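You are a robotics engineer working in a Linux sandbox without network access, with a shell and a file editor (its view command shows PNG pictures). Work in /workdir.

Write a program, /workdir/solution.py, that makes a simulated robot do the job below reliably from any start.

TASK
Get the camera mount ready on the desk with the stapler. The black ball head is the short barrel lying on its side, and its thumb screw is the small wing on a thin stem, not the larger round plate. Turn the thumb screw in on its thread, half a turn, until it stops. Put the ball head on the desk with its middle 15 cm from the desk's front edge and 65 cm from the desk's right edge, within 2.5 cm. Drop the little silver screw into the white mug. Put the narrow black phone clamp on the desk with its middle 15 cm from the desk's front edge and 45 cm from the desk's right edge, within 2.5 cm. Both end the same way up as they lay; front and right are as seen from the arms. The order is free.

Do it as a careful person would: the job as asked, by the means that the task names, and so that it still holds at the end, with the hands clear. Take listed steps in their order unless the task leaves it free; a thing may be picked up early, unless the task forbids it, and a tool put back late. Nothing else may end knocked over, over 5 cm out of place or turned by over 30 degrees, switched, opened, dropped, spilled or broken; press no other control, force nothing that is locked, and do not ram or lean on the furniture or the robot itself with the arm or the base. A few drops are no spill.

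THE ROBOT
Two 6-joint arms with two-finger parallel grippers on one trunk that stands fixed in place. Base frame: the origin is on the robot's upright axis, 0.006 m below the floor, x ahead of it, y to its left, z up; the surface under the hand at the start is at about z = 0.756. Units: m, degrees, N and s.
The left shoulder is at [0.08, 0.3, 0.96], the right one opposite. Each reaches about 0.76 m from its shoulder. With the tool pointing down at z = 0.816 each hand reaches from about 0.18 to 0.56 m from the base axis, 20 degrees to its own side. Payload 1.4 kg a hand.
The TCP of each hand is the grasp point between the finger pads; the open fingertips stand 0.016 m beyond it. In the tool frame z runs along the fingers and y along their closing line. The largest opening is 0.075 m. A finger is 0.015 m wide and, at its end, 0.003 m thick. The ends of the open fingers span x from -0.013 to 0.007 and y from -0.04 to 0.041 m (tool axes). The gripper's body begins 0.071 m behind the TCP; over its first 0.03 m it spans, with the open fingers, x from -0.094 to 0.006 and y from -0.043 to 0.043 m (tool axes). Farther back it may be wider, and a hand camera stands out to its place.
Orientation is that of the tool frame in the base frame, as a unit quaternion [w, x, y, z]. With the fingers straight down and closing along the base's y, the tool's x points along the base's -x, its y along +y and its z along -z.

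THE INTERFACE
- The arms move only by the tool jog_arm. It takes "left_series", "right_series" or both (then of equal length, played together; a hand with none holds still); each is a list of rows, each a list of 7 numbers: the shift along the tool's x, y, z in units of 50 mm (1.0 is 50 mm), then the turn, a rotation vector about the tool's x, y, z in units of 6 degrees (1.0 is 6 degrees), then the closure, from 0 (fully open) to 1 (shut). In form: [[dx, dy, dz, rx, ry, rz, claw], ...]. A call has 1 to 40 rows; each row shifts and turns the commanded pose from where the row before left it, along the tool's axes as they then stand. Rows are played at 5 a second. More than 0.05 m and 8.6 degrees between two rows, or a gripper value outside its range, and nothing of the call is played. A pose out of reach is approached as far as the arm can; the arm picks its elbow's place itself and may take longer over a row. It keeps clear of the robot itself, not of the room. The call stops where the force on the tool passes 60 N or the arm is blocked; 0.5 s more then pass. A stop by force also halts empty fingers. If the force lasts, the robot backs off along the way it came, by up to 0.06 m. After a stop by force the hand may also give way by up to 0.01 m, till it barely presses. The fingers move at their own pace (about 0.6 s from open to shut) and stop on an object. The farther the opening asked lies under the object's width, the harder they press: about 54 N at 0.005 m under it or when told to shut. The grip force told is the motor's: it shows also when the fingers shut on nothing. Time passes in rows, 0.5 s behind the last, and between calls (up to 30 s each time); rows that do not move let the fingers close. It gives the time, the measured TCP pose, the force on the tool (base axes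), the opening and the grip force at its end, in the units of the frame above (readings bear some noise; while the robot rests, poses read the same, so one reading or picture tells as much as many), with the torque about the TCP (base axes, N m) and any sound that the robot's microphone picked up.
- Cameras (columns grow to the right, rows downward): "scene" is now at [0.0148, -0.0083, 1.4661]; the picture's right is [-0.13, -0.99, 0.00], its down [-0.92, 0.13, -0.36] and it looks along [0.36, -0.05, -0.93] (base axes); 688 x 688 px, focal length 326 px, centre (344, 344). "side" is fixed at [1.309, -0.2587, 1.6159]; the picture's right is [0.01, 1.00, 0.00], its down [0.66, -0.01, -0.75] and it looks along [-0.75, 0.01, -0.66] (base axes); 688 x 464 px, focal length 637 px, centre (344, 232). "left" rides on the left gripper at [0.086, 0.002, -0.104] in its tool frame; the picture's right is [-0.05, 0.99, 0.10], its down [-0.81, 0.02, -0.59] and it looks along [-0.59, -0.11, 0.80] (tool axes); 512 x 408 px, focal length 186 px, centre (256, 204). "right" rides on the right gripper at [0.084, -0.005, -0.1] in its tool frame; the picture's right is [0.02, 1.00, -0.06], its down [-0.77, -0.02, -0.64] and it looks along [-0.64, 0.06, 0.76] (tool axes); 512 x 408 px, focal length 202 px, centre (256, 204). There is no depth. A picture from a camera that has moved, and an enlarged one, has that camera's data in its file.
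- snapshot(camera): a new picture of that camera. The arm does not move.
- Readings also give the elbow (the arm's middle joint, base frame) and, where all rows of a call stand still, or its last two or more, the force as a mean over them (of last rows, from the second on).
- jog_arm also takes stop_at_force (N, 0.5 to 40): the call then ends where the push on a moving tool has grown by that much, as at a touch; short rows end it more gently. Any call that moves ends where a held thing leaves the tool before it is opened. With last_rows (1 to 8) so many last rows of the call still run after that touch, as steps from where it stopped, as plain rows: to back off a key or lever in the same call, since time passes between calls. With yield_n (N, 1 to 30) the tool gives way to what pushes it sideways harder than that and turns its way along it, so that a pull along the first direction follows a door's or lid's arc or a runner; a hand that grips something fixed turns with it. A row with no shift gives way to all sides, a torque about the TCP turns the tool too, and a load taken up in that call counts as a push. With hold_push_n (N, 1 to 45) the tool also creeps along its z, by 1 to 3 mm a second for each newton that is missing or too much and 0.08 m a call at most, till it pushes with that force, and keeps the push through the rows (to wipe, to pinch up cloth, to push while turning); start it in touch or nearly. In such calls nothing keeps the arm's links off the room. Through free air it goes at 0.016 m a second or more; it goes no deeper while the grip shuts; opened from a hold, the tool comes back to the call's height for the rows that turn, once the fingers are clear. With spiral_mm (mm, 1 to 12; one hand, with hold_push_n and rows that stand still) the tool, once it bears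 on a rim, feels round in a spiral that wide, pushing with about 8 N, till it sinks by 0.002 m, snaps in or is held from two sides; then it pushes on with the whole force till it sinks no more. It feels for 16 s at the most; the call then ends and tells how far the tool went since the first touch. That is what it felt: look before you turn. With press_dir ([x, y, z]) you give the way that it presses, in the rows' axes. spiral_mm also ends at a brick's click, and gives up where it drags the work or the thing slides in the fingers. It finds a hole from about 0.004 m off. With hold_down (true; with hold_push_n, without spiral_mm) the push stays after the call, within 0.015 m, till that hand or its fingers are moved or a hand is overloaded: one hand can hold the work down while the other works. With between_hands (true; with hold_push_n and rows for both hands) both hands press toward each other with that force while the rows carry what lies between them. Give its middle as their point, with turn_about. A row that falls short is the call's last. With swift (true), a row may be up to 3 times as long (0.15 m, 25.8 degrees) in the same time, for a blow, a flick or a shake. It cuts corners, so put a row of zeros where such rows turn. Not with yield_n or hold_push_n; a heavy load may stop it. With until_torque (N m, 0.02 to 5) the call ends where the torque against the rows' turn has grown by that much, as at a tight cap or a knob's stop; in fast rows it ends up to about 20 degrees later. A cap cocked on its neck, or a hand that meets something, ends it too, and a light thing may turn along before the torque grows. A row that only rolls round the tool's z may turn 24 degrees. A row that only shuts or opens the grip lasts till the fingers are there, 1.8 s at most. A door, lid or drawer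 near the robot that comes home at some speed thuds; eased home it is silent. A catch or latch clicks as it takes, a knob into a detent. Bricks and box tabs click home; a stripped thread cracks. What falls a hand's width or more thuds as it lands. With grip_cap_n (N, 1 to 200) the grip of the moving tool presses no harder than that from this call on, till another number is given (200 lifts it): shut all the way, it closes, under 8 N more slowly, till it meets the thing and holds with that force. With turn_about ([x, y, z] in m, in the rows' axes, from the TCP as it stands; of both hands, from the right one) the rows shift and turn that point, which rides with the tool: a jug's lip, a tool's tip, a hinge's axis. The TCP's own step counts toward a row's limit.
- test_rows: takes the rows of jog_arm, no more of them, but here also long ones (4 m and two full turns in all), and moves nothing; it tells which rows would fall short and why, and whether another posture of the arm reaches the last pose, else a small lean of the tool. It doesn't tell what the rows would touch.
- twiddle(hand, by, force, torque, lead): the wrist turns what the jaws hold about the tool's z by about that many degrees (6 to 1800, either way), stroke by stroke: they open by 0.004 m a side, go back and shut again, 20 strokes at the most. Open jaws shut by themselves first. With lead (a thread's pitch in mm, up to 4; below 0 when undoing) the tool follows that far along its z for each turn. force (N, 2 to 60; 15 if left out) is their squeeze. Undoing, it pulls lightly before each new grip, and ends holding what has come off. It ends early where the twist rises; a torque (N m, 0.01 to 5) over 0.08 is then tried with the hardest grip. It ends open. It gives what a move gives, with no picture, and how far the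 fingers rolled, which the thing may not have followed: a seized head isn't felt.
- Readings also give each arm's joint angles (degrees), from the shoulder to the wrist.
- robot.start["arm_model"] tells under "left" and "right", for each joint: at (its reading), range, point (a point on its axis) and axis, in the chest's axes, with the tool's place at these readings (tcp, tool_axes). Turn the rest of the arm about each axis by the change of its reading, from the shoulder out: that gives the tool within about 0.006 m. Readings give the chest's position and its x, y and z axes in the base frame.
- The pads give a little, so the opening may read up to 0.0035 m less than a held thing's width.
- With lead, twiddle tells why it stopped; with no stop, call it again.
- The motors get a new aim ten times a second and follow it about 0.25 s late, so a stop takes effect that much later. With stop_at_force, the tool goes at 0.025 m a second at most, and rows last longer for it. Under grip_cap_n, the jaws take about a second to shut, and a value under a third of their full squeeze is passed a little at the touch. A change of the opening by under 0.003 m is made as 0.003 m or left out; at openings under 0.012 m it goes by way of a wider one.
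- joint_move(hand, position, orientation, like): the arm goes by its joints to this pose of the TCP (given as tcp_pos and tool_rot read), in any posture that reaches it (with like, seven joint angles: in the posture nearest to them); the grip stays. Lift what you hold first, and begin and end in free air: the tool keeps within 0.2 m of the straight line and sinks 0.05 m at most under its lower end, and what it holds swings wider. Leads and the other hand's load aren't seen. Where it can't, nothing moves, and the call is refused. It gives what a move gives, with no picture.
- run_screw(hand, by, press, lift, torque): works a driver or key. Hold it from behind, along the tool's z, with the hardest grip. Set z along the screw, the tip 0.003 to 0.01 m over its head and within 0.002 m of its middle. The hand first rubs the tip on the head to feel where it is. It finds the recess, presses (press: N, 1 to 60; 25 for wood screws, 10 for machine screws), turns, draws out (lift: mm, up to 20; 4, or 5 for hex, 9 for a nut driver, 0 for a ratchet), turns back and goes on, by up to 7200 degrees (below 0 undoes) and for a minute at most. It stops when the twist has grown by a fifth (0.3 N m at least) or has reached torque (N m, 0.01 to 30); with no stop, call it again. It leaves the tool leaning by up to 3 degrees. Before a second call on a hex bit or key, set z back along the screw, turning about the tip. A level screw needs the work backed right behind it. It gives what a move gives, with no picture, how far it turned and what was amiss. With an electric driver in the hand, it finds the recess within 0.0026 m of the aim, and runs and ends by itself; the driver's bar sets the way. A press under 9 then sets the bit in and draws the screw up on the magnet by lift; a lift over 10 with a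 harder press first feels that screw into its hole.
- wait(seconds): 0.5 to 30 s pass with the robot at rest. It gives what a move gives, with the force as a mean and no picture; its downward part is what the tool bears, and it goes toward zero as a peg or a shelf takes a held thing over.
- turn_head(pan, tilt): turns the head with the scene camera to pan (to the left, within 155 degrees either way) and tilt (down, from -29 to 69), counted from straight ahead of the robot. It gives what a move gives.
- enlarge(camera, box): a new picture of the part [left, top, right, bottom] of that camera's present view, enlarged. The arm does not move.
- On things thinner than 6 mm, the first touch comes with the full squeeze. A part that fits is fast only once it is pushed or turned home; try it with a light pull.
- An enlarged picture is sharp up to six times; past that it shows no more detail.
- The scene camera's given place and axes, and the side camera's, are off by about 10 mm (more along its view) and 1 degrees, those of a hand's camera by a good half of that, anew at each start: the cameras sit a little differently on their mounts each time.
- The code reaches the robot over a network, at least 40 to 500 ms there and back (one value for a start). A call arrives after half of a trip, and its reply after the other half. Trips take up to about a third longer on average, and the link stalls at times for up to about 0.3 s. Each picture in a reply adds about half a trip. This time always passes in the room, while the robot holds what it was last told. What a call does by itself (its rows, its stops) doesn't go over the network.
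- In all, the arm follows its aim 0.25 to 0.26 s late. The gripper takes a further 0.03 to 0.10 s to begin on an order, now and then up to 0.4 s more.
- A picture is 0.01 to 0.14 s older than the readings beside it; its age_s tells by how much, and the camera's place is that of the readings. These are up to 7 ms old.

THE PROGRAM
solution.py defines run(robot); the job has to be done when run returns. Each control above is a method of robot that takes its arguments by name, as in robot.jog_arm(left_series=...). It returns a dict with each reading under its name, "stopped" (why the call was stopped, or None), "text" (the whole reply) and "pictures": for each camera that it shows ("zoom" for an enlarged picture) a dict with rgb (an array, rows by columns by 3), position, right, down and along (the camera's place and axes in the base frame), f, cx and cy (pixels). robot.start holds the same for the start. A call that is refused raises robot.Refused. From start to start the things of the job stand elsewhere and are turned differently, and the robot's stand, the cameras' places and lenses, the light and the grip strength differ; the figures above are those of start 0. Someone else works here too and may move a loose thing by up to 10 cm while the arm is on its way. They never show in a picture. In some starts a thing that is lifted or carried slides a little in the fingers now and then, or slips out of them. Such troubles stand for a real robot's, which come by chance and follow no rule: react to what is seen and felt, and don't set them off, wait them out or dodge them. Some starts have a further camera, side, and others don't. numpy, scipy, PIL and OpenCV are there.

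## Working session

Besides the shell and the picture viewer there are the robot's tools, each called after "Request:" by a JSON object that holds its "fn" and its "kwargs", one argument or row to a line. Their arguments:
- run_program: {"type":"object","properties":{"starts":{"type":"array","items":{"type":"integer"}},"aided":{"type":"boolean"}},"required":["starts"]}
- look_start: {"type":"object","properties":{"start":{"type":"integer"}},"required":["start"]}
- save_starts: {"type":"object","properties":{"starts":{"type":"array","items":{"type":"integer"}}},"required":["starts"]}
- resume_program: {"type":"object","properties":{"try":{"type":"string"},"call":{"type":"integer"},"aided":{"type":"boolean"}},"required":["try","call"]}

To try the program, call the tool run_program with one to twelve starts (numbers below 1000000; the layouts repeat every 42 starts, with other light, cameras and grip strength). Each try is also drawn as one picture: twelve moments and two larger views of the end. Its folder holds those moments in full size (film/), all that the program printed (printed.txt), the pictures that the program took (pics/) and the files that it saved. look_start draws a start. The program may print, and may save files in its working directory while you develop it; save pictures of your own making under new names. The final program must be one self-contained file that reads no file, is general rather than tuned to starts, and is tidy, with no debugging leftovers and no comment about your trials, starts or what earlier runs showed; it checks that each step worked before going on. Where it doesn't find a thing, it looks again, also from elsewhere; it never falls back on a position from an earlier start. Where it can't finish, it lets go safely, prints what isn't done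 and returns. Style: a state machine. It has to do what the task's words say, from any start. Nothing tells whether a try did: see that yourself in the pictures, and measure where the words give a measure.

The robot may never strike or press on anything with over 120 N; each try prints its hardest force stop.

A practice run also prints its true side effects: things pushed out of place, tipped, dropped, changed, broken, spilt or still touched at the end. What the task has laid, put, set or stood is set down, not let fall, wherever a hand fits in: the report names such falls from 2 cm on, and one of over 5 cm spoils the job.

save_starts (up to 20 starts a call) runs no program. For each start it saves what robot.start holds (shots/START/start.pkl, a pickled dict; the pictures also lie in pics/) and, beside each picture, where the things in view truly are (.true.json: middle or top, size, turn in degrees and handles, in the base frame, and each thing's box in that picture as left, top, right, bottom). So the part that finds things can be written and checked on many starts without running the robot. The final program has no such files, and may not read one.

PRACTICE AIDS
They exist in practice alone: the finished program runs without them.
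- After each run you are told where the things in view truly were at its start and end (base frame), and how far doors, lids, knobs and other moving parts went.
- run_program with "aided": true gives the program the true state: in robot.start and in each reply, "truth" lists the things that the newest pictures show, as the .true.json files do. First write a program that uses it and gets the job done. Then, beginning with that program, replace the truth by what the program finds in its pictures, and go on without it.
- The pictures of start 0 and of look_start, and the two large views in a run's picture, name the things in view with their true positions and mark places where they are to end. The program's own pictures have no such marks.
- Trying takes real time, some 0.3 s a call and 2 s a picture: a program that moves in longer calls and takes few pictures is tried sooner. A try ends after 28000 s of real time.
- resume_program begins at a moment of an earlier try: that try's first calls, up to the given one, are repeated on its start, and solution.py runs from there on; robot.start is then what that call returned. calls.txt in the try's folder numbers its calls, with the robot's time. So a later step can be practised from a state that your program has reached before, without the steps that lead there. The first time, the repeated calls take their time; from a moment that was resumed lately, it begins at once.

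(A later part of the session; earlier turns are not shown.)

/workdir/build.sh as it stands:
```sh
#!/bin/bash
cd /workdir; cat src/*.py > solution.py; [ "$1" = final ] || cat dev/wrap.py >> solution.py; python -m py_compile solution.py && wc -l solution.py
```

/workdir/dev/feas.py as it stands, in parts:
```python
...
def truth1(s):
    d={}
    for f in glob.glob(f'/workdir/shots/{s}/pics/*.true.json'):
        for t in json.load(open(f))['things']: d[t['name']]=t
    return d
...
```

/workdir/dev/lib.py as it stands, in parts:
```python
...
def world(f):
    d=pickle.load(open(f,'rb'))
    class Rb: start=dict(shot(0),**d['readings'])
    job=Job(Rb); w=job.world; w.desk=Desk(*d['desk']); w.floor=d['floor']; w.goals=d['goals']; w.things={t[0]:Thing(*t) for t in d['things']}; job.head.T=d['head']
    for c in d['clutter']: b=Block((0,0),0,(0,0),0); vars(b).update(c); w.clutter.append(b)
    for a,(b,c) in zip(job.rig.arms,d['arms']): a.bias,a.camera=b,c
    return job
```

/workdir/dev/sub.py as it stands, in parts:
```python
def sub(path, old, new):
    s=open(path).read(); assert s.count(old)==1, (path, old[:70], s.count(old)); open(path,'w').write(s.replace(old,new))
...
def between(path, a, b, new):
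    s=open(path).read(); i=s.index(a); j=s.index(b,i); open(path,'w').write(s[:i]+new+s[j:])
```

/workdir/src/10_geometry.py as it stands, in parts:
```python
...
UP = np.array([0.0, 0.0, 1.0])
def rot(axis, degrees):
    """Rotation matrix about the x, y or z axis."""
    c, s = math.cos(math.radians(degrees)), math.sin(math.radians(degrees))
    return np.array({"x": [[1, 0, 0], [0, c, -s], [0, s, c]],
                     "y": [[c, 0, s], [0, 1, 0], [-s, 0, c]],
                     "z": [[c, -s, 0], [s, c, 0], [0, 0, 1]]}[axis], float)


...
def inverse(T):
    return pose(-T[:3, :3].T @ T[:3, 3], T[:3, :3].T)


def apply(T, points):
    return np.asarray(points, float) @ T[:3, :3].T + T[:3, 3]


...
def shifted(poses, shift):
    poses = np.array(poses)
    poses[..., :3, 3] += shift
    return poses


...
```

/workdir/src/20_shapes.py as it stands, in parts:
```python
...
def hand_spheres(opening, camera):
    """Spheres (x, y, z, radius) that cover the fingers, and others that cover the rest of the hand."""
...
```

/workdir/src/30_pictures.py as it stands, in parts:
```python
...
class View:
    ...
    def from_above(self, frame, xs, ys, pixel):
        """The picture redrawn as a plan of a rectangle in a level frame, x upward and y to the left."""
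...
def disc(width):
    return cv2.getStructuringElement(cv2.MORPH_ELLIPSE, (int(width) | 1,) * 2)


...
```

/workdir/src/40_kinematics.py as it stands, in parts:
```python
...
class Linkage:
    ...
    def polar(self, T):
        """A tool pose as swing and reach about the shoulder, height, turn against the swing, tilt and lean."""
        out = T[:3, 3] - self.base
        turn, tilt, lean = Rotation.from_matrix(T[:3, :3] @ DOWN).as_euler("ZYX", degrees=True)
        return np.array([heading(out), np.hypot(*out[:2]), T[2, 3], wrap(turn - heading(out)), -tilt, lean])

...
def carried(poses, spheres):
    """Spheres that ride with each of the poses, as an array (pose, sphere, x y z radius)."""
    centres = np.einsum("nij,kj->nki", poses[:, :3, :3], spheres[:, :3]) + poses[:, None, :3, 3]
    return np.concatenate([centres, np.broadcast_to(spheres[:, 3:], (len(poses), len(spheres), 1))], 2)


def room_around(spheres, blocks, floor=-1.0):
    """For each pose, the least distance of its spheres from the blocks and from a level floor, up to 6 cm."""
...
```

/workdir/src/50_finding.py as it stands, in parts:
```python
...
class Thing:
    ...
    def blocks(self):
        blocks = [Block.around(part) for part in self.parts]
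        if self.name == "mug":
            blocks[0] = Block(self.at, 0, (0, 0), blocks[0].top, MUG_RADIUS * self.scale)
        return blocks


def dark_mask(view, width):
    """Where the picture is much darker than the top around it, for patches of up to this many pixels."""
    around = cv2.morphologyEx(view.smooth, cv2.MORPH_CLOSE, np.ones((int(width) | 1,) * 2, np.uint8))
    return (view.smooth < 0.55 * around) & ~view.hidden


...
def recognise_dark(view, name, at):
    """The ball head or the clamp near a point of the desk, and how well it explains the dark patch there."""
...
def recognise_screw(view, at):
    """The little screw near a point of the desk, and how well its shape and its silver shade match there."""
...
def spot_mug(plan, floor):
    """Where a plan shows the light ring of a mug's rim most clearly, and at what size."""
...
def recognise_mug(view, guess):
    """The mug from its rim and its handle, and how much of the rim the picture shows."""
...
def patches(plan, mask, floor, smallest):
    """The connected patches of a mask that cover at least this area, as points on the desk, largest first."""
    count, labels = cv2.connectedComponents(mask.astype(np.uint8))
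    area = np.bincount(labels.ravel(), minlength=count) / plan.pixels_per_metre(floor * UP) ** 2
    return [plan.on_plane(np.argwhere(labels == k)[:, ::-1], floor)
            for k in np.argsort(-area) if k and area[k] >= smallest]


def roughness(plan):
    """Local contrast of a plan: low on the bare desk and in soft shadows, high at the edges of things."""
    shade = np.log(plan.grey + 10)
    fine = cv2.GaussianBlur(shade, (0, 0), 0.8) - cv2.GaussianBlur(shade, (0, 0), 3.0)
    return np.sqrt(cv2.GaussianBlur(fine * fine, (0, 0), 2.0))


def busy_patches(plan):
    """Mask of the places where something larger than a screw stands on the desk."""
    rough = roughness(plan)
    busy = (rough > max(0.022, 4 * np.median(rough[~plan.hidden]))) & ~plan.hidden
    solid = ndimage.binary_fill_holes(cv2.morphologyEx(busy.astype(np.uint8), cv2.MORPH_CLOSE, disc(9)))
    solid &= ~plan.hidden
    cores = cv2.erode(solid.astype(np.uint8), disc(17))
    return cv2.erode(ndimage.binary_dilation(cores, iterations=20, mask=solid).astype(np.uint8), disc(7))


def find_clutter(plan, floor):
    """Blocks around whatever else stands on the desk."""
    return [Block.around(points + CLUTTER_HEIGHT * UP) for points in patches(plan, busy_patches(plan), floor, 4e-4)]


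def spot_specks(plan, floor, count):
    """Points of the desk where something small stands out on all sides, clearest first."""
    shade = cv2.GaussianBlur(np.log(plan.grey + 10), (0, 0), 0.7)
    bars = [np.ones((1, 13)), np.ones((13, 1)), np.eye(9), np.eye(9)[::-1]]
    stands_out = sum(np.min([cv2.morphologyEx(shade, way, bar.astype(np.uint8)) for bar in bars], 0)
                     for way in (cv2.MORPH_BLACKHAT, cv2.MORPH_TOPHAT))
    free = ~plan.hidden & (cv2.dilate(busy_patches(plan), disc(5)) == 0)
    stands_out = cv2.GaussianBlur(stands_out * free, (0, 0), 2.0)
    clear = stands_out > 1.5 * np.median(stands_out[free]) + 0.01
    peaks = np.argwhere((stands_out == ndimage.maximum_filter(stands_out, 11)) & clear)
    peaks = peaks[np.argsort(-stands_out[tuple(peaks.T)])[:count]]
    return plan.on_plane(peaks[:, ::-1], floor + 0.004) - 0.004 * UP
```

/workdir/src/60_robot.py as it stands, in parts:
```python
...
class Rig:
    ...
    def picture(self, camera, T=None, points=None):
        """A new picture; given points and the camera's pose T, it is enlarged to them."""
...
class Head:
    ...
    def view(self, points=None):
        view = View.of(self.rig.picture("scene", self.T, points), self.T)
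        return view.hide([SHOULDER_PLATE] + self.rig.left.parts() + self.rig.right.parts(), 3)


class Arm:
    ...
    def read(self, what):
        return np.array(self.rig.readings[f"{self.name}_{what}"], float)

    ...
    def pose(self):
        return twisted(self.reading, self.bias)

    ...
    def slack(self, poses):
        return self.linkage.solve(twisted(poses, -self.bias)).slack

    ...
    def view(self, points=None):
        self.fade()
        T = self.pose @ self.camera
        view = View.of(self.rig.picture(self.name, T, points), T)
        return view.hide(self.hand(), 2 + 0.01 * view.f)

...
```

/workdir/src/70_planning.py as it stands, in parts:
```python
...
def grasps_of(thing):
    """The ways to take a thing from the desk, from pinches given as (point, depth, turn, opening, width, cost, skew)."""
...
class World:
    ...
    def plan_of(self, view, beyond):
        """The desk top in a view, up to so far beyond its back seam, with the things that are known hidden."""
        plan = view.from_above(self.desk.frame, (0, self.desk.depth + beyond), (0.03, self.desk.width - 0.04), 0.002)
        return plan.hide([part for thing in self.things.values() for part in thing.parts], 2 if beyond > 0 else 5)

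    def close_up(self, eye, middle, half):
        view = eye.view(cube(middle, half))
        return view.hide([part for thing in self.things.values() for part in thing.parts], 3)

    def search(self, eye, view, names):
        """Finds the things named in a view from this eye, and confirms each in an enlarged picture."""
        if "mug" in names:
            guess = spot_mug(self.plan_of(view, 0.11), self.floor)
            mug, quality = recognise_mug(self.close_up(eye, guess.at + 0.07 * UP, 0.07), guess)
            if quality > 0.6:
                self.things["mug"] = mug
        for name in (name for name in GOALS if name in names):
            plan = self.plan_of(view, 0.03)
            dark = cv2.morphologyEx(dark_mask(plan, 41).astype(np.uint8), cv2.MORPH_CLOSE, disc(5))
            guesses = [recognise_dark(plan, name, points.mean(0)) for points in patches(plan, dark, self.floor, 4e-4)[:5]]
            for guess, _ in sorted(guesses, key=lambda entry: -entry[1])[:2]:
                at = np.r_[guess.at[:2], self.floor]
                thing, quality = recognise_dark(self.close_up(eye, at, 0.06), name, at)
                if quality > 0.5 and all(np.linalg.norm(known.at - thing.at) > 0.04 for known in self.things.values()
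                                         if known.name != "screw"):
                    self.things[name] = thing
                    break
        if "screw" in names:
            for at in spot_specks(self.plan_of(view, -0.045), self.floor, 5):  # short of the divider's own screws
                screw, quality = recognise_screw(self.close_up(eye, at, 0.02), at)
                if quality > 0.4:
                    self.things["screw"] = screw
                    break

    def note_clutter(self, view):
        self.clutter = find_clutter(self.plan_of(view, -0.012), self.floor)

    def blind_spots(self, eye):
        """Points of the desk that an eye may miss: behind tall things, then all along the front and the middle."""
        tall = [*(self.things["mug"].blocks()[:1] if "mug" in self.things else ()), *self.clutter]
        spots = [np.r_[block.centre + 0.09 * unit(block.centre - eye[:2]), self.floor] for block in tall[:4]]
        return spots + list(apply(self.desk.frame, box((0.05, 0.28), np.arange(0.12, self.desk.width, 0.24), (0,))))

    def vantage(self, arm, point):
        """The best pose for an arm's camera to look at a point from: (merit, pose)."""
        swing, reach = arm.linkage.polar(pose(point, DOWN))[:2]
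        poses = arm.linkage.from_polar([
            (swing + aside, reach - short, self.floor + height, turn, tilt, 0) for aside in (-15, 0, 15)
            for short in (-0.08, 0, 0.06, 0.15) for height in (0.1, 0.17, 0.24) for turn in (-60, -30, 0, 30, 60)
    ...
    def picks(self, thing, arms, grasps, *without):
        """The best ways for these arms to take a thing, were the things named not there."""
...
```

```bash
cd /workdir && cat src/40_kinematics.py src/20_shapes.py dev/feas.py
```

```text
# --------------------------------------------------------------------------- reach and clearance

DOWN = np.diag([-1.0, 1.0, -1.0])
Posture = namedtuple("Posture", "slack wrist knuckle elbow")


def tool_rotation(turn, tilt=0.0):
    """The tool facing this way on the desk, with its fingertips tilted ahead from straight down."""
    return rot("z", turn) @ rot("y", -tilt) @ DOWN


class Linkage:
    """Closed-form inverse kinematics of one arm, from the robot's own arm model."""

    def __init__(self, model, chest):
        point, at = np.array(model["point"]) + chest, np.array(model["at"])
        axes, tcp = np.array(model["tool_axes"]), np.array(model["tcp"]) + chest
        wrist = point[6] + axes[2] * ((point[5] - point[6]) @ axes[2])
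        upper, fore = point[3] - point[1], point[4] - point[3]
        self.base = np.array([point[0, 0], point[0, 1], point[1, 2]])
        self.offset = np.linalg.norm(point[1] - self.base)
        self.upper, self.fore = np.linalg.norm(upper), np.linalg.norm(fore)
        self.neck = np.linalg.norm(wrist - point[4])
        self.wrist_in_tool = axes @ (wrist - tcp)
        self.crook = at[3] - math.degrees(math.acos(unit(upper) @ unit(fore)))
        self.limits = np.array(model["range"])[[1, 3, 4, 5, 6]]
        self.joints = [(k, point[k], np.array(axis), at[k]) for k, axis in enumerate(model["axis"]) if any(axis)]

    def jacobian(self, angles, tcp):
        """How the TCP shifts and the tool turns, in base axes, with each joint."""
        T, columns = np.eye(4), []
        for k, point, axis, at in self.joints:
            direction = T[:3, :3] @ axis
            columns.append([*np.cross(direction, tcp - apply(T, point)), *direction])
            T = T @ nudge([*point, *axis * math.radians(angles[k] - at)]) @ pose(-point)
        return np.array(columns).T

    def solve(self, poses):
        """Postures for tool poses; slack is the least room left to a limit (m of reach; a degree counts as 2.5 mm)."""
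        x, y, z, p = (poses[:, :3, k] for k in range(4))
        wrist = p + poses[:, :3, :3] @ self.wrist_in_tool
        out = unit((wrist - self.base) * [1, 1, 0])
        pitch = np.arctan2(np.sum(z * out, 1), -z[:, 2])
        lean = np.arcsin(np.clip(np.sum(z * np.cross(UP, out), 1), -1, 1))
        sin, cos = np.sin(pitch)[:, None], np.cos(pitch)[:, None]
        unrolled = -cos * out - sin * UP
        roll = np.arctan2(-np.sum(y * unrolled, 1), np.sum(x * unrolled, 1))
        knuckle = wrist - self.neck * (sin * out - cos * UP)
        r, h = np.sum((knuckle - self.base) * out, 1) - self.offset, knuckle[:, 2] - self.base[2]
        span = np.hypot(r, h)
        bend = np.arccos(np.clip((span ** 2 - self.upper ** 2 - self.fore ** 2) / (2 * self.upper * self.fore), -1, 1))
        lift = np.arctan2(r, h) - np.arctan2(self.fore * np.sin(bend), self.upper + self.fore * np.cos(bend))
        elbow = self.base + out * (self.offset + self.upper * np.sin(lift))[:, None]
        elbow[:, 2] += self.upper * np.cos(lift)
        joints = np.degrees(np.stack([lift, bend, np.pi - pitch - lift - bend, np.pi / 2 + lean, roll], 1))
        joints += [0, self.crook, -self.crook, 0, 0]
        room = np.minimum(joints - self.limits[:, 0], self.limits[:, 1] - joints) - [0, 0, 0, 10, 0]
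        return Posture(np.minimum(0.0025 * room.min(1), self.upper + self.fore - span), wrist, knuckle, elbow)

    def polar(self, T):
        """A tool pose as swing and reach about the shoulder, height, turn against the swing, tilt and lean."""
        out = T[:3, 3] - self.base
        turn, tilt, lean = Rotation.from_matrix(T[:3, :3] @ DOWN).as_euler("ZYX", degrees=True)
        return np.array([heading(out), np.hypot(*out[:2]), T[2, 3], wrap(turn - heading(out)), -tilt, lean])

    def from_polar(self, rows):
        swing, reach, height, turn, tilt, lean = np.reshape(rows, (-1, 6)).T
        poses = np.tile(np.eye(4), (len(swing), 1, 1))
        poses[:, :3, :3] = Rotation.from_euler("ZYX", np.c_[swing + turn, -tilt, lean], degrees=True).as_matrix() @ DOWN
        poses[:, :2, 3] = self.base[:2] + reach[:, None] * np.c_[np.cos(np.radians(swing)), np.sin(np.radians(swing))]
        poses[:, 2, 3] = height
        return poses


class Block:
    """An upright obstacle: a rectangle with rounded corners, solid up to a height."""

    def __init__(self, centre, turn, half, top, radius=0.0):
        self.centre, self.axes = np.array(centre[:2], float), rot("z", turn)[:2, :2]
        self.half, self.top, self.radius = np.array(half, float), top, radius

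    @classmethod
    def around(cls, points):
        centre, size, turn = cv2.minAreaRect(points[:, :2].astype(np.float32) * 1000)
        return cls(np.array(centre) / 1000, turn, np.array(size) / 2000, points[:, 2].max())

    def beside(self, points):
        q = np.abs((points[..., :2] - self.centre) @ self.axes) - self.half
        a, b = q[..., 0], q[..., 1]
        return np.hypot(np.maximum(a, 0), np.maximum(b, 0)) + np.minimum(np.maximum(a, b), 0) - self.radius

    def distance(self, points):
        a, b = self.beside(points), points[..., 2] - self.top
        return np.hypot(np.maximum(a, 0), np.maximum(b, 0)) + np.minimum(np.maximum(a, b), 0)


def carried(poses, spheres):
    """Spheres that ride with each of the poses, as an array (pose, sphere, x y z radius)."""
    centres = np.einsum("nij,kj->nki", poses[:, :3, :3], spheres[:, :3]) + poses[:, None, :3, 3]
    return np.concatenate([centres, np.broadcast_to(spheres[:, 3:], (len(poses), len(spheres), 1))], 2)


def room_around(spheres, blocks, floor=-1.0):
    """For each pose, the least distance of its spheres from the blocks and from a level floor, up to 6 cm."""
    room = np.minimum((spheres[..., 2] - spheres[..., 3]).min(1) - floor, 0.06)
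    middle = spheres[..., :3].mean(1)
    extent = np.linalg.norm(spheres[0, :, :3] - middle[0], axis=1).max() + 0.04
    for block in blocks:
        near = block.distance(middle) < extent + room
        if near.any():
            room[near] = np.minimum(room[near], (block.distance(spheres[near]) - spheres[near, :, 3]).min(1))
    return room


# --------------------------------------------------------------------------- shapes (lists of convex parts, m)

# The top of the robot's own shoulder plate and the arms' feet on it, in the base frame.
SHOULDER_PLATE = box((-0.0814, 0.1641), (-0.44, 0.44), (0.848,))
SHOULDERS = ((0.08, 0.3), (0.08, -0.3))

# The desk's usual width and its depth up to the seam under the divider; how high other things on it may be.
DESK_WIDTH, DESK_DEPTH = 1.203, 0.613
CLUTTER_HEIGHT = 0.065

# The hand, in the tool frame.
TIP = 0.016
FULL_OPENING = 0.075
FINGER = [np.vstack([box((-0.0064, 0.005), (0.0005, 0.003), (TIP,)),
                     box((-0.0074, 0.006), (0.0005, 0.003), (0.015,)),
                     box((-0.0274, 0.006), (0.0005, 0.0077), (-0.0116,))]),
          np.vstack([box((-0.0274, 0.006), (0.0005, 0.0077), (-0.0116,)),
                     box((-0.066, 0.006), (0.0035, 0.0261), (-0.056,))])]


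def fingers(opening):
    return [(part + [0, opening / 2, 0]) * [1, side, 1] for side in (1, -1) for part in FINGER]


def hand_parts(opening):
    half = max(0.045, opening / 2 + 0.027)
    return fingers(opening) + [box((-0.094, 0.008), (-half, half), (-0.078, -0.054)),
                               box((-0.094, 0.008), (-0.043, 0.043), (-0.12, -0.07))]


def hand_spheres(opening, camera):
    """Spheres (x, y, z, radius) that cover the fingers, and others that cover the rest of the hand."""
    blade = []
    for z in (0.014, 0.008, 0.0, -0.01, -0.022, -0.036, -0.05):
        back = np.interp(-z, (-0.016, 0.038, 0.057), (-0.007, -0.05, -0.094))
        r = np.interp(-z, (-0.016, 0.012, 0.056), (0.003, 0.0077, 0.026)) / 2
        for x in np.linspace(back + r, 0.006 - r, 2 + int((0.006 - back) / 0.02)):
            blade += [(x, side * (opening / 2 + r), z, r) for side in (1, -1)]
    half = max(0.03, opening / 2 + 0.015)
    body = [(x, y, -0.068, 0.015) for x in (-0.082, -0.057, -0.031, -0.006) for y in (-half, 0, half)]
    body += [(x, y, -0.09, 0.018) for x in (-0.08, -0.044, -0.008) for y in (-0.028, 0.028)]
    body += [(-0.047, 0, z, 0.037) for z in (-0.115, -0.145, -0.18)]
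    housing = camera[:3, 3] - 0.015 * camera[:3, 2]
    body += [(x, housing[1], housing[2] - 0.004, 0.011) for x in (0.0, 0.02, 0.04, 0.06)] + [(*housing, 0.019)]
    return np.array(blade), np.array(body)


# The ball head: x along the barrel toward the ball, y toward the thumb screw, origin in the barrel's middle.
BARREL_RADIUS = 0.0174
BALL = np.array([0.0233, 0.0, 0.0])
WING = np.array([0.0024, 0.030, 0.0])


def wing(angle=0.0):
    block = np.vstack([box((-0.0023, 0.0023), (-0.0034, 0.0034), (-0.0072, 0.0072)),
                       box((-0.0013, 0.0013), (-0.0044, 0.0044), (-0.0072, 0.0072)),
                       box((-0.0013, 0.0013), (-0.0034, 0.0034), (-0.0082, 0.0082))])
    return apply(pose(WING, rot("y", -angle)), block)


BALL_HEAD_BODY = [
    lathe(0, 0, [(-0.0313, 0.0174), (-0.024, 0.0174), (0.0114, 0.0172), (0.0174, 0.0142)]),
    lathe(0, BALL, [(0.0122 * math.sin(a), 0.0122 * math.cos(a)) for a in np.radians(np.arange(-40, 81, 20))], 20),
    np.vstack([box((0.0174,), (-0.008, 0.008), (-0.011, 0.011)), box((0.0174,), (0,), (-0.0142, 0.0142)),
               box((0.031,), (-0.0045, 0.0045), (-0.0128, 0.0128))]),
    lathe(1, (WING[0], 0, 0), [(0.01, 0.0024), (0.027, 0.0024)], 12)]
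BALL_HEAD_PLATE = [lathe(1, 0, [(0, 0.0039), (-0.03, 0.0039)], 12),
                   lathe(1, 0, [(-0.0249, 0.005), (-0.0305, 0.0173), (-0.0396, 0.0173)])]


def ball_head(plate_angle=0.0, wing_angle=0.0):
    swing = pose(BALL, rot("z", plate_angle))
    return BALL_HEAD_BODY + [apply(swing, part) for part in BALL_HEAD_PLATE] + [wing(wing_angle)]


# The phone clamp on its back: x along it, origin under its middle.
CLAMP_JAW = np.vstack([box((0.0245, 0.037), (-0.0168, 0.0168), (0.0, 0.008)),
                       box((0.0285, 0.0365), (-0.0167, 0.0167), (0.0253,))])
CLAMP = [box((-0.037, 0.037), (-0.0168, 0.0168), (0.0, 0.008)), CLAMP_JAW, CLAMP_JAW * [-1, 1, 1]]

# The mug: x toward its handle, origin under its middle.
MUG_RADIUS, MUG_HEIGHT = 0.039, 0.095
MUG_RIM = lathe(2, 0, [(MUG_HEIGHT - 0.001, MUG_RADIUS)], 48)
MUG_HANDLE = np.array([[0.045, 0, 0.078], [0.053, 0, 0.081], [0.061, 0, 0.079], [0.068, 0, 0.073], [0.072, 0, 0.064],
                       [0.073, 0, 0.054]])
MUG = [lathe(2, 0, [(0, MUG_RADIUS - 0.002), (MUG_HEIGHT, MUG_RADIUS)]),
       np.vstack([box((0.035, x), (-0.007, 0.007), (z,)) for x, z in ((0.045, 0.015), (0.078, 0.05), (0.07, 0.084))])]

# The little screw on its side: x toward its tip, origin in its middle.
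SCREW = [part @ rot("y", 11).T for part in (lathe(0, 0, [(-0.0058, 0.004), (-0.0046, 0.0059), (-0.0022, 0.0059)], 20),
                                            lathe(0, 0, [(-0.003, 0.0032), (0.0056, 0.0032)], 16))]


exec(open('/workdir/dev/lib.py').read())
def truth1(s):
    d={}
    for f in glob.glob(f'/workdir/shots/{s}/pics/*.true.json'):
        for t in json.load(open(f))['things']: d[t['name']]=t
    return d
def setup(s):
    class Rb: start=shot(s)
    rig=Rig(Rb); w=World(); t=truth1(s); d=t['front right desk']; top=d.get('top',d.get('centre')); w.floor=top[2]
    R=rot('z',d['yaw']+90); w.desk=Desk(pose(np.array(top)+R@[-.29,-.6,0],R),.613,1.203)
    h=t['camera ball head']; w.things['ball head']=Thing('ball head',w.floor,*h['centre'][:2],h['yaw']+90)
    c=t['phone clamp']; p=np.array(c['centre'])+rot('z',c['yaw']+90)@[.0078,0,0]; w.things['clamp']=Thing('clamp',w.floor,*p[:2],c['yaw']+90)
    m=t['mug']; p=np.array(m['centre'])-rot('z',m['yaw'])@[.018,0,0]; w.things['mug']=Thing('mug',w.floor,*p[:2],m['yaw'])
    c=truth(s).get('furniture screw')
    if c: w.things['screw']=Thing('screw',w.floor,*c['centre'][:2],c['yaw']+90)
    return rig,w
def desc(p): return f"{p.arm.name[0]}{p.margin*1e3:3.0f} c{p.grasp.cost*1e3:.0f} w{p.grasp.width*1e3:.0f} {Rotation.from_matrix(p.grasp.T[:3,:3]@DOWN).as_euler('ZYX',degrees=True)[:2].round().astype(int)}"
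if __name__=='__main__':
  for s in (map(int,sys.argv[1:]) if sys.argv[1:] else range(60)):
    if s%42 in (1,5,8,9,10,34): continue
    rig,w=setup(s); o=[]; bad=False
    for n in ('clamp','screw'):
        if n not in w.things: continue
        ps=w.picks(w.things[n],rig.arms,grasps_of(w.things[n]))
        if not ps: o.append(n+' NONE'); bad=True; continue
        p=max(ps,key=lambda p:min(p.margin,AMPLE)-p.grasp.cost); o.append(n+' '+desc(p)); bad|=p.margin<.02
    dr=max(w.drop(a)[0] for a in rig.arms); bad|=dr<.015
    if bad: print(s,' | '.join(o),f'drop {dr*1e3:.0f}',flush=True)
```

```bash
cd /workdir && cat > /tmp/a.py <<'E'
exec(open('/workdir/dev/lib.py').read())
for f in ('172','212'):
  job=world(f'runs/014_start20/fits/{f}_world.pkl'); w=job.world; t=w.things['clamp']; a=job.rig.right
  print(f,t.at,t.turn,w.floor,a.bias,apply(inverse(w.desk.frame),t.at),w.desk.depth, a.camera[:3,3])
  for b in (a.bias,np.zeros(6)):
    a.bias=b
    ps=sorted(w.picks(t,[a],grasps_of(t),'mug'),key=lambda p:-p.margin)[:3]
    for p in ps:
        T=(t.pose@p.grasp.T)[None]; blade,body=(carried(T,s) for s in hand_spheres(p.grasp.opening,a.camera))
        print(round(p.margin*1000,1),round(p.grasp.cost*1000),p.grasp.T[:3,3],a.linkage.polar(T[0]),'slack',a.slack(T),a.slack(shifted(T,p.way_out)),'floor',room_around(body,[],w.floor-.005),'blocks',room_around(body,w.blocks('mug','clamp')),room_around(blade,w.blocks('mug','clamp')))
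E
python /tmp/a.py
```

```text
172 [ 0.7516 -0.2213  0.7595] 37.73667230648253 0.759504582903973 [-0.0032  0.0053  0.0057  0.0085 -0.0804 -0.0134] [0.549  0.4549 0.    ] 0.616 [ 0.0906 -0.008  -0.1041]
11.9 28 [-0.037   0.0193  0.0273] [  6.2578   0.6544   0.7868 -18.5211  50.      -0.    ] slack [0.0119] [0.0528] floor [0.0125] blocks [0.06] [0.06]
8.6 22 [-0.037   0.0123  0.0273] [  5.7365   0.6581   0.7868 -17.9998  50.      -0.    ] slack [0.0086] [0.0497] floor [0.0125] blocks [0.06] [0.06]
6.9 22 [-0.0369 -0.0018  0.027 ] [  4.7089   0.6657   0.7865 -16.9722  52.       0.    ] slack [0.0086] [0.0519] floor [0.0069] blocks [0.06] [0.06]
18.1 22 [-0.0371  0.0124  0.0276] [  5.739    0.658    0.7871 -18.0024  48.      -0.    ] slack [0.0198] [0.0593] floor [0.0181] blocks [0.06] [0.06]
18.1 28 [-0.0371  0.0194  0.0276] [  6.2604   0.6543   0.7871 -18.5237  48.      -0.    ] slack [0.0231] [0.0623] floor [0.0181] blocks [0.06] [0.06]
16.3 28 [-0.0371  0.0194  0.0278] [  6.2613   0.6543   0.7873 -18.5246  46.       0.    ] slack [0.0163] [0.0537] floor [0.0237] blocks [0.06] [0.06]
212 [ 0.7516 -0.2213  0.7595] 37.74644495628046 0.759504582903973 [-0.0016  0.0046  0.0038 -0.0344 -0.0491 -0.0132] [0.549  0.4549 0.    ] 0.616 [ 0.0906 -0.008  -0.1041]
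13.7 28 [-0.0371  0.0194  0.0276] [  6.2589   0.6543   0.7871 -18.5125  48.       0.    ] slack [0.0137] [0.0531] floor [0.0181] blocks [0.06] [0.06]
12.5 22 [-0.037   0.0123  0.0273] [  5.735    0.6581   0.7868 -17.9886  50.      -0.    ] slack [0.0171] [0.0585] floor [0.0125] blocks [0.06] [0.06]
12.5 28 [-0.037   0.0193  0.0273] [  6.2563   0.6544   0.7868 -18.5098  50.      -0.    ] slack [0.0205] [0.0616] floor [0.0125] blocks [0.06] [0.06]
18.1 22 [-0.0371  0.0124  0.0276] [  5.7376   0.658    0.7871 -17.9911  48.       0.    ] slack [0.0198] [0.0593] floor [0.0181] blocks [0.06] [0.06]
18.1 28 [-0.0371  0.0194  0.0276] [  6.2589   0.6543   0.7871 -18.5125  48.       0.    ] slack [0.0231] [0.0623] floor [0.0181] blocks [0.06] [0.06]
16.3 28 [-0.0371  0.0194  0.0278] [  6.2598   0.6543   0.7873 -18.5133  46.       0.    ] slack [0.0163] [0.0537] floor [0.0237] blocks [0.06] [0.06]
```

```bash
cd /workdir && cat > /tmp/a.py <<'E'
exec(open('/workdir/dev/feas.py').read().split("if __name__")[0])
for s in range(42):
    o=[]
    for k in (s,s+42):
        if k>=60: continue
        t=truth1(k)
        if 'phone clamp' not in t: continue
        c=np.array(t['phone clamp']['centre']); d=t['front right desk']; top=np.array(d.get('top',d.get('centre')))
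        o.append(f"{np.linalg.norm(c[:2]-[.08,-.3]):.3f} z{top[2]:.3f} on desk {np.round(rot('z',-d['yaw']-90)@(c-top),3)[:2]} yaw {t['phone clamp']['yaw']:.0f} desk {top[:2]}")
    if o and float(o[0][:5])>.6: print(s,' | '.join(o))
E
python /tmp/a.py
```

```text
1 0.812 z0.748 on desk [ 0.431 -0.145] yaw -99 desk [ 0.469 -0.132] | 0.812 z0.748 on desk [ 0.431 -0.145] yaw -99 desk [ 0.469 -0.132]
2 0.614 z0.746 on desk [ 0.236 -0.178] yaw -108 desk [ 0.454 -0.085] | 0.614 z0.746 on desk [ 0.236 -0.178] yaw -108 desk [ 0.454 -0.085]
4 0.621 z0.746 on desk [ 0.232 -0.138] yaw -34 desk [ 0.45  -0.082] | 0.621 z0.746 on desk [ 0.232 -0.138] yaw -34 desk [ 0.45  -0.082]
5 0.879 z0.755 on desk [ 0.447 -0.14 ] yaw -87 desk [ 0.498 -0.096] | 0.879 z0.755 on desk [ 0.447 -0.14 ] yaw -87 desk [ 0.498 -0.096]
8 0.770 z0.758 on desk [ 0.425 -0.131] yaw -99 desk [ 0.437 -0.168] | 0.770 z0.758 on desk [ 0.425 -0.131] yaw -99 desk [ 0.437 -0.168]
9 0.839 z0.740 on desk [ 0.434 -0.142] yaw -86 desk [ 0.484 -0.113] | 0.839 z0.740 on desk [ 0.434 -0.142] yaw -86 desk [ 0.484 -0.113]
10 0.864 z0.745 on desk [ 0.432 -0.146] yaw -95 desk [ 0.523 -0.113] | 0.864 z0.745 on desk [ 0.432 -0.146] yaw -95 desk [ 0.523 -0.113]
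11 0.672 z0.742 on desk [ 0.213 -0.054] yaw 7 desk [ 0.533 -0.124] | 0.672 z0.742 on desk [ 0.213 -0.054] yaw 7 desk [ 0.533 -0.124]
12 0.670 z0.753 on desk [ 0.243 -0.411] yaw -73 desk [0.5   0.096] | 0.670 z0.753 on desk [ 0.243 -0.411] yaw -73 desk [0.5   0.096]
13 0.630 z0.742 on desk [ 0.236 -0.277] yaw -55 desk [ 0.469 -0.047] | 0.630 z0.742 on desk [ 0.236 -0.277] yaw -55 desk [ 0.469 -0.047]
14 0.671 z0.743 on desk [ 0.262 -0.204] yaw -5 desk [ 0.5  -0.08] | 0.671 z0.743 on desk [ 0.262 -0.204] yaw -5 desk [ 0.5  -0.08]
20 0.666 z0.760 on desk [ 0.246 -0.153] yaw -52 desk [ 0.493 -0.077]
21 0.628 z0.752 on desk [ 0.272 -0.068] yaw -177 desk [ 0.443 -0.15 ]
22 0.678 z0.760 on desk [ 0.253 -0.12 ] yaw -163 desk [ 0.506 -0.109]
23 0.654 z0.748 on desk [ 0.238 -0.231] yaw -35 desk [ 0.494 -0.156]
24 0.630 z0.742 on desk [ 0.222 -0.11 ] yaw 28 desk [ 0.47  -0.076]
25 0.618 z0.753 on desk [ 0.193 -0.086] yaw 111 desk [ 0.509 -0.172]
26 0.630 z0.745 on desk [ 0.201 -0.374] yaw -126 desk [ 0.502 -0.116]
27 0.677 z0.753 on desk [ 0.25  -0.332] yaw -161 desk [ 0.474 -0.02 ]
32 0.638 z0.744 on desk [ 0.223 -0.112] yaw -165 desk [ 0.509 -0.136]
33 0.609 z0.752 on desk [ 0.245 -0.18 ] yaw -123 desk [ 0.446 -0.152]
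34 0.864 z0.743 on desk [ 0.432 -0.134] yaw -86 desk [ 0.491 -0.029]
36 0.759 z0.749 on desk [ 0.173 -0.2  ] yaw -172 desk [0.387 0.236]
38 0.642 z0.757 on desk [ 0.211 -0.172] yaw -170 desk [ 0.506 -0.049]
```

```bash
cd /workdir && cat dev/sub.py && python - <<'E'
exec(open('/workdir/dev/sub.py').read())
between(P,'    def search(self, eye, view, names):','    def note_clutter(self, view):','''    def search(self, eye, view, names):
        """Finds the things named in a view from this eye, and confirms each in an enlarged picture."""
        if "mug" in names:
            guess = spot_mug(self.plan_of(view, 0.11), self.floor)
            self.accept([recognise_mug(self.close_up(eye, guess.at + 0.07 * UP, 0.07), guess)], 0.6, 0.6)
        doubtful = []
        for name in (name for name in GOALS if name in names):
            doubtful += self.accept(self.dark_matches(eye, view, name), 0.64, 0.64)
        for name in GOALS:
            self.accept([match for match in doubtful if match[0].name == name], 0.5, 1)
        if "screw" in names:
            specks = spot_specks(self.plan_of(view, -0.045), self.floor, 5)  # short of the divider's own screws
            self.accept((recognise_screw(self.close_up(eye, at, 0.02), at) for at in specks), 0.4, 0.5)

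    def dark_matches(self, eye, view, name):
        """Matches of a black thing to the dark patches of a view, as (thing, quality), the likeliest first."""
        plan = self.plan_of(view, 0.03)
        dark = cv2.morphologyEx(dark_mask(plan, 41).astype(np.uint8), cv2.MORPH_CLOSE, disc(5))
        guesses = [recognise_dark(plan, name, points.mean(0)) for points in patches(plan, dark, self.floor, 4e-4)[:5]]
        for guess, _ in sorted(guesses, key=lambda entry: -entry[1])[:3]:
            at = np.r_[guess.at[:2], self.floor]
            yield recognise_dark(self.close_up(eye, at, 0.06), name, at)

    def accept(self, matches, enough, sure):
        """Notes the first match that is sure, else the best that is good enough; gives those that are left in doubt."""
        seen = []
        for thing, quality in matches:
            if thing.name == "screw" or all(np.linalg.norm(known.at - thing.at) > 0.04
                                            for known in self.things.values() if known.name != "screw"):
                seen.append((thing, quality))
                if quality > sure:
                    break
        thing, quality = max(seen, key=lambda match: match[1], default=(None, 0))
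        if quality <= enough:
            return seen
        self.things[thing.name] = thing
        return []

''')
E
sed -n '/def search/,/def note_clutter/p' src/70_planning.py | head -5
```

```text
def sub(path, old, new):
    s=open(path).read(); assert s.count(old)==1, (path, old[:70], s.count(old)); open(path,'w').write(s.replace(old,new))
G,S,V,K,F,R,P,J=['/workdir/src/'+n+'.py' for n in '10_geometry 20_shapes 30_pictures 40_kinematics 50_finding 60_robot 70_planning 80_job'.split()]; W='/workdir/dev/wrap.py'
def between(path, a, b, new):
    s=open(path).read(); i=s.index(a); j=s.index(b,i); open(path,'w').write(s[:i]+new+s[j:])
    def search(self, eye, view, names):
        """Finds the things named in a view from this eye, and confirms each in an enlarged picture."""
        if "mug" in names:
            guess = spot_mug(self.plan_of(view, 0.11), self.floor)
            self.accept([recognise_mug(self.close_up(eye, guess.at + 0.07 * UP, 0.07), guess)], 0.6, 0.6)
```

```bash
cd /workdir && python - <<'E'
exec(open('/workdir/dev/sub.py').read())
between(P,'    def search(self, eye, view, names):','    def note_clutter(self, view):','''    def search(self, eye, view, names):
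        """Finds the things named in a view from this eye, and confirms each in an enlarged picture."""
        if "mug" in names:
            guess = spot_mug(self.plan_of(view, 0.11), self.floor)
            self.accept([recognise_mug(self.close_up(eye, guess.at + 0.07 * UP, 0.07), guess)], 0.6)
        matches = []
        for name in (name for name in GOALS if name in names):
            spots = spot_dark(self.plan_of(view, 0.03), name, self.floor, 3)
            matches += until_sure((recognise_dark(self.close_up(eye, at, 0.06), name, at) for at in spots), 0.64)
            self.accept(matches, 0.64)
        self.accept(matches, 0.5)
        if "screw" in names:
            spots = spot_specks(self.plan_of(view, -0.045), self.floor, 5)  # short of the divider's own screws
            self.accept(until_sure((recognise_screw(self.close_up(eye, at, 0.02), at) for at in spots), 0.5), 0.4)

    def accept(self, matches, least):
        """Notes the things of the matches (thing, quality) that are good enough; the better one wins a place."""
        for thing, quality in sorted(matches, key=lambda match: -match[1]):
            taken = any(np.linalg.norm(known.at - thing.at) < 0.04 for known in self.things.values()
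                        if "screw" not in (known.name, thing.name))
            if quality > least and not taken:
                self.things.setdefault(thing.name, thing)

''')
sub(P,'plan = view.from_above(self.desk.frame, (0, self.desk.depth + beyond), (0.03, self.desk.width - 0.04), 0.002)',
 'frame, depth, width = self.desk\n        plan = view.from_above(frame, (0.012, depth + beyond), (0.03, width - 0.04), 0.002)')
sub(F,'''def roughness(plan):''','''def spot_dark(plan, name, floor, count):
    """Points of the desk where a plan shows something like the ball head or the clamp, likeliest first."""
    dark = cv2.morphologyEx(dark_mask(plan, 41).astype(np.uint8), cv2.MORPH_CLOSE, disc(5))
    matches = [recognise_dark(plan, name, points.mean(0)) for points in patches(plan, dark, floor, 4e-4)[:5]]
    return [np.r_[thing.at[:2], floor] for thing, _ in sorted(matches, key=lambda match: -match[1])[:count]]


def until_sure(matches, sure):
    """The matches (thing, quality), up to the first that leaves no doubt."""
    for thing, quality in matches:
        yield thing, quality
        if quality > sure:
            return


def roughness(plan):''')
sub(F,'''def busy_patches(plan):
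    """Mask of the places where something larger than a screw stands on the desk."""''','''def busy_patches(plan, across):
    """Mask of the places where something stands on the desk that is at least so many pixels across."""''')
sub(F,'disc(17))','disc(across))')
sub(F,'patches(plan, busy_patches(plan), floor, 4e-4)]','patches(plan, busy_patches(plan, 17), floor, 4e-4)]')
sub(F,'cv2.dilate(busy_patches(plan), disc(5))','cv2.dilate(busy_patches(plan, 25), disc(5))')
E
./build.sh
```

```text
1871 solution.py
```

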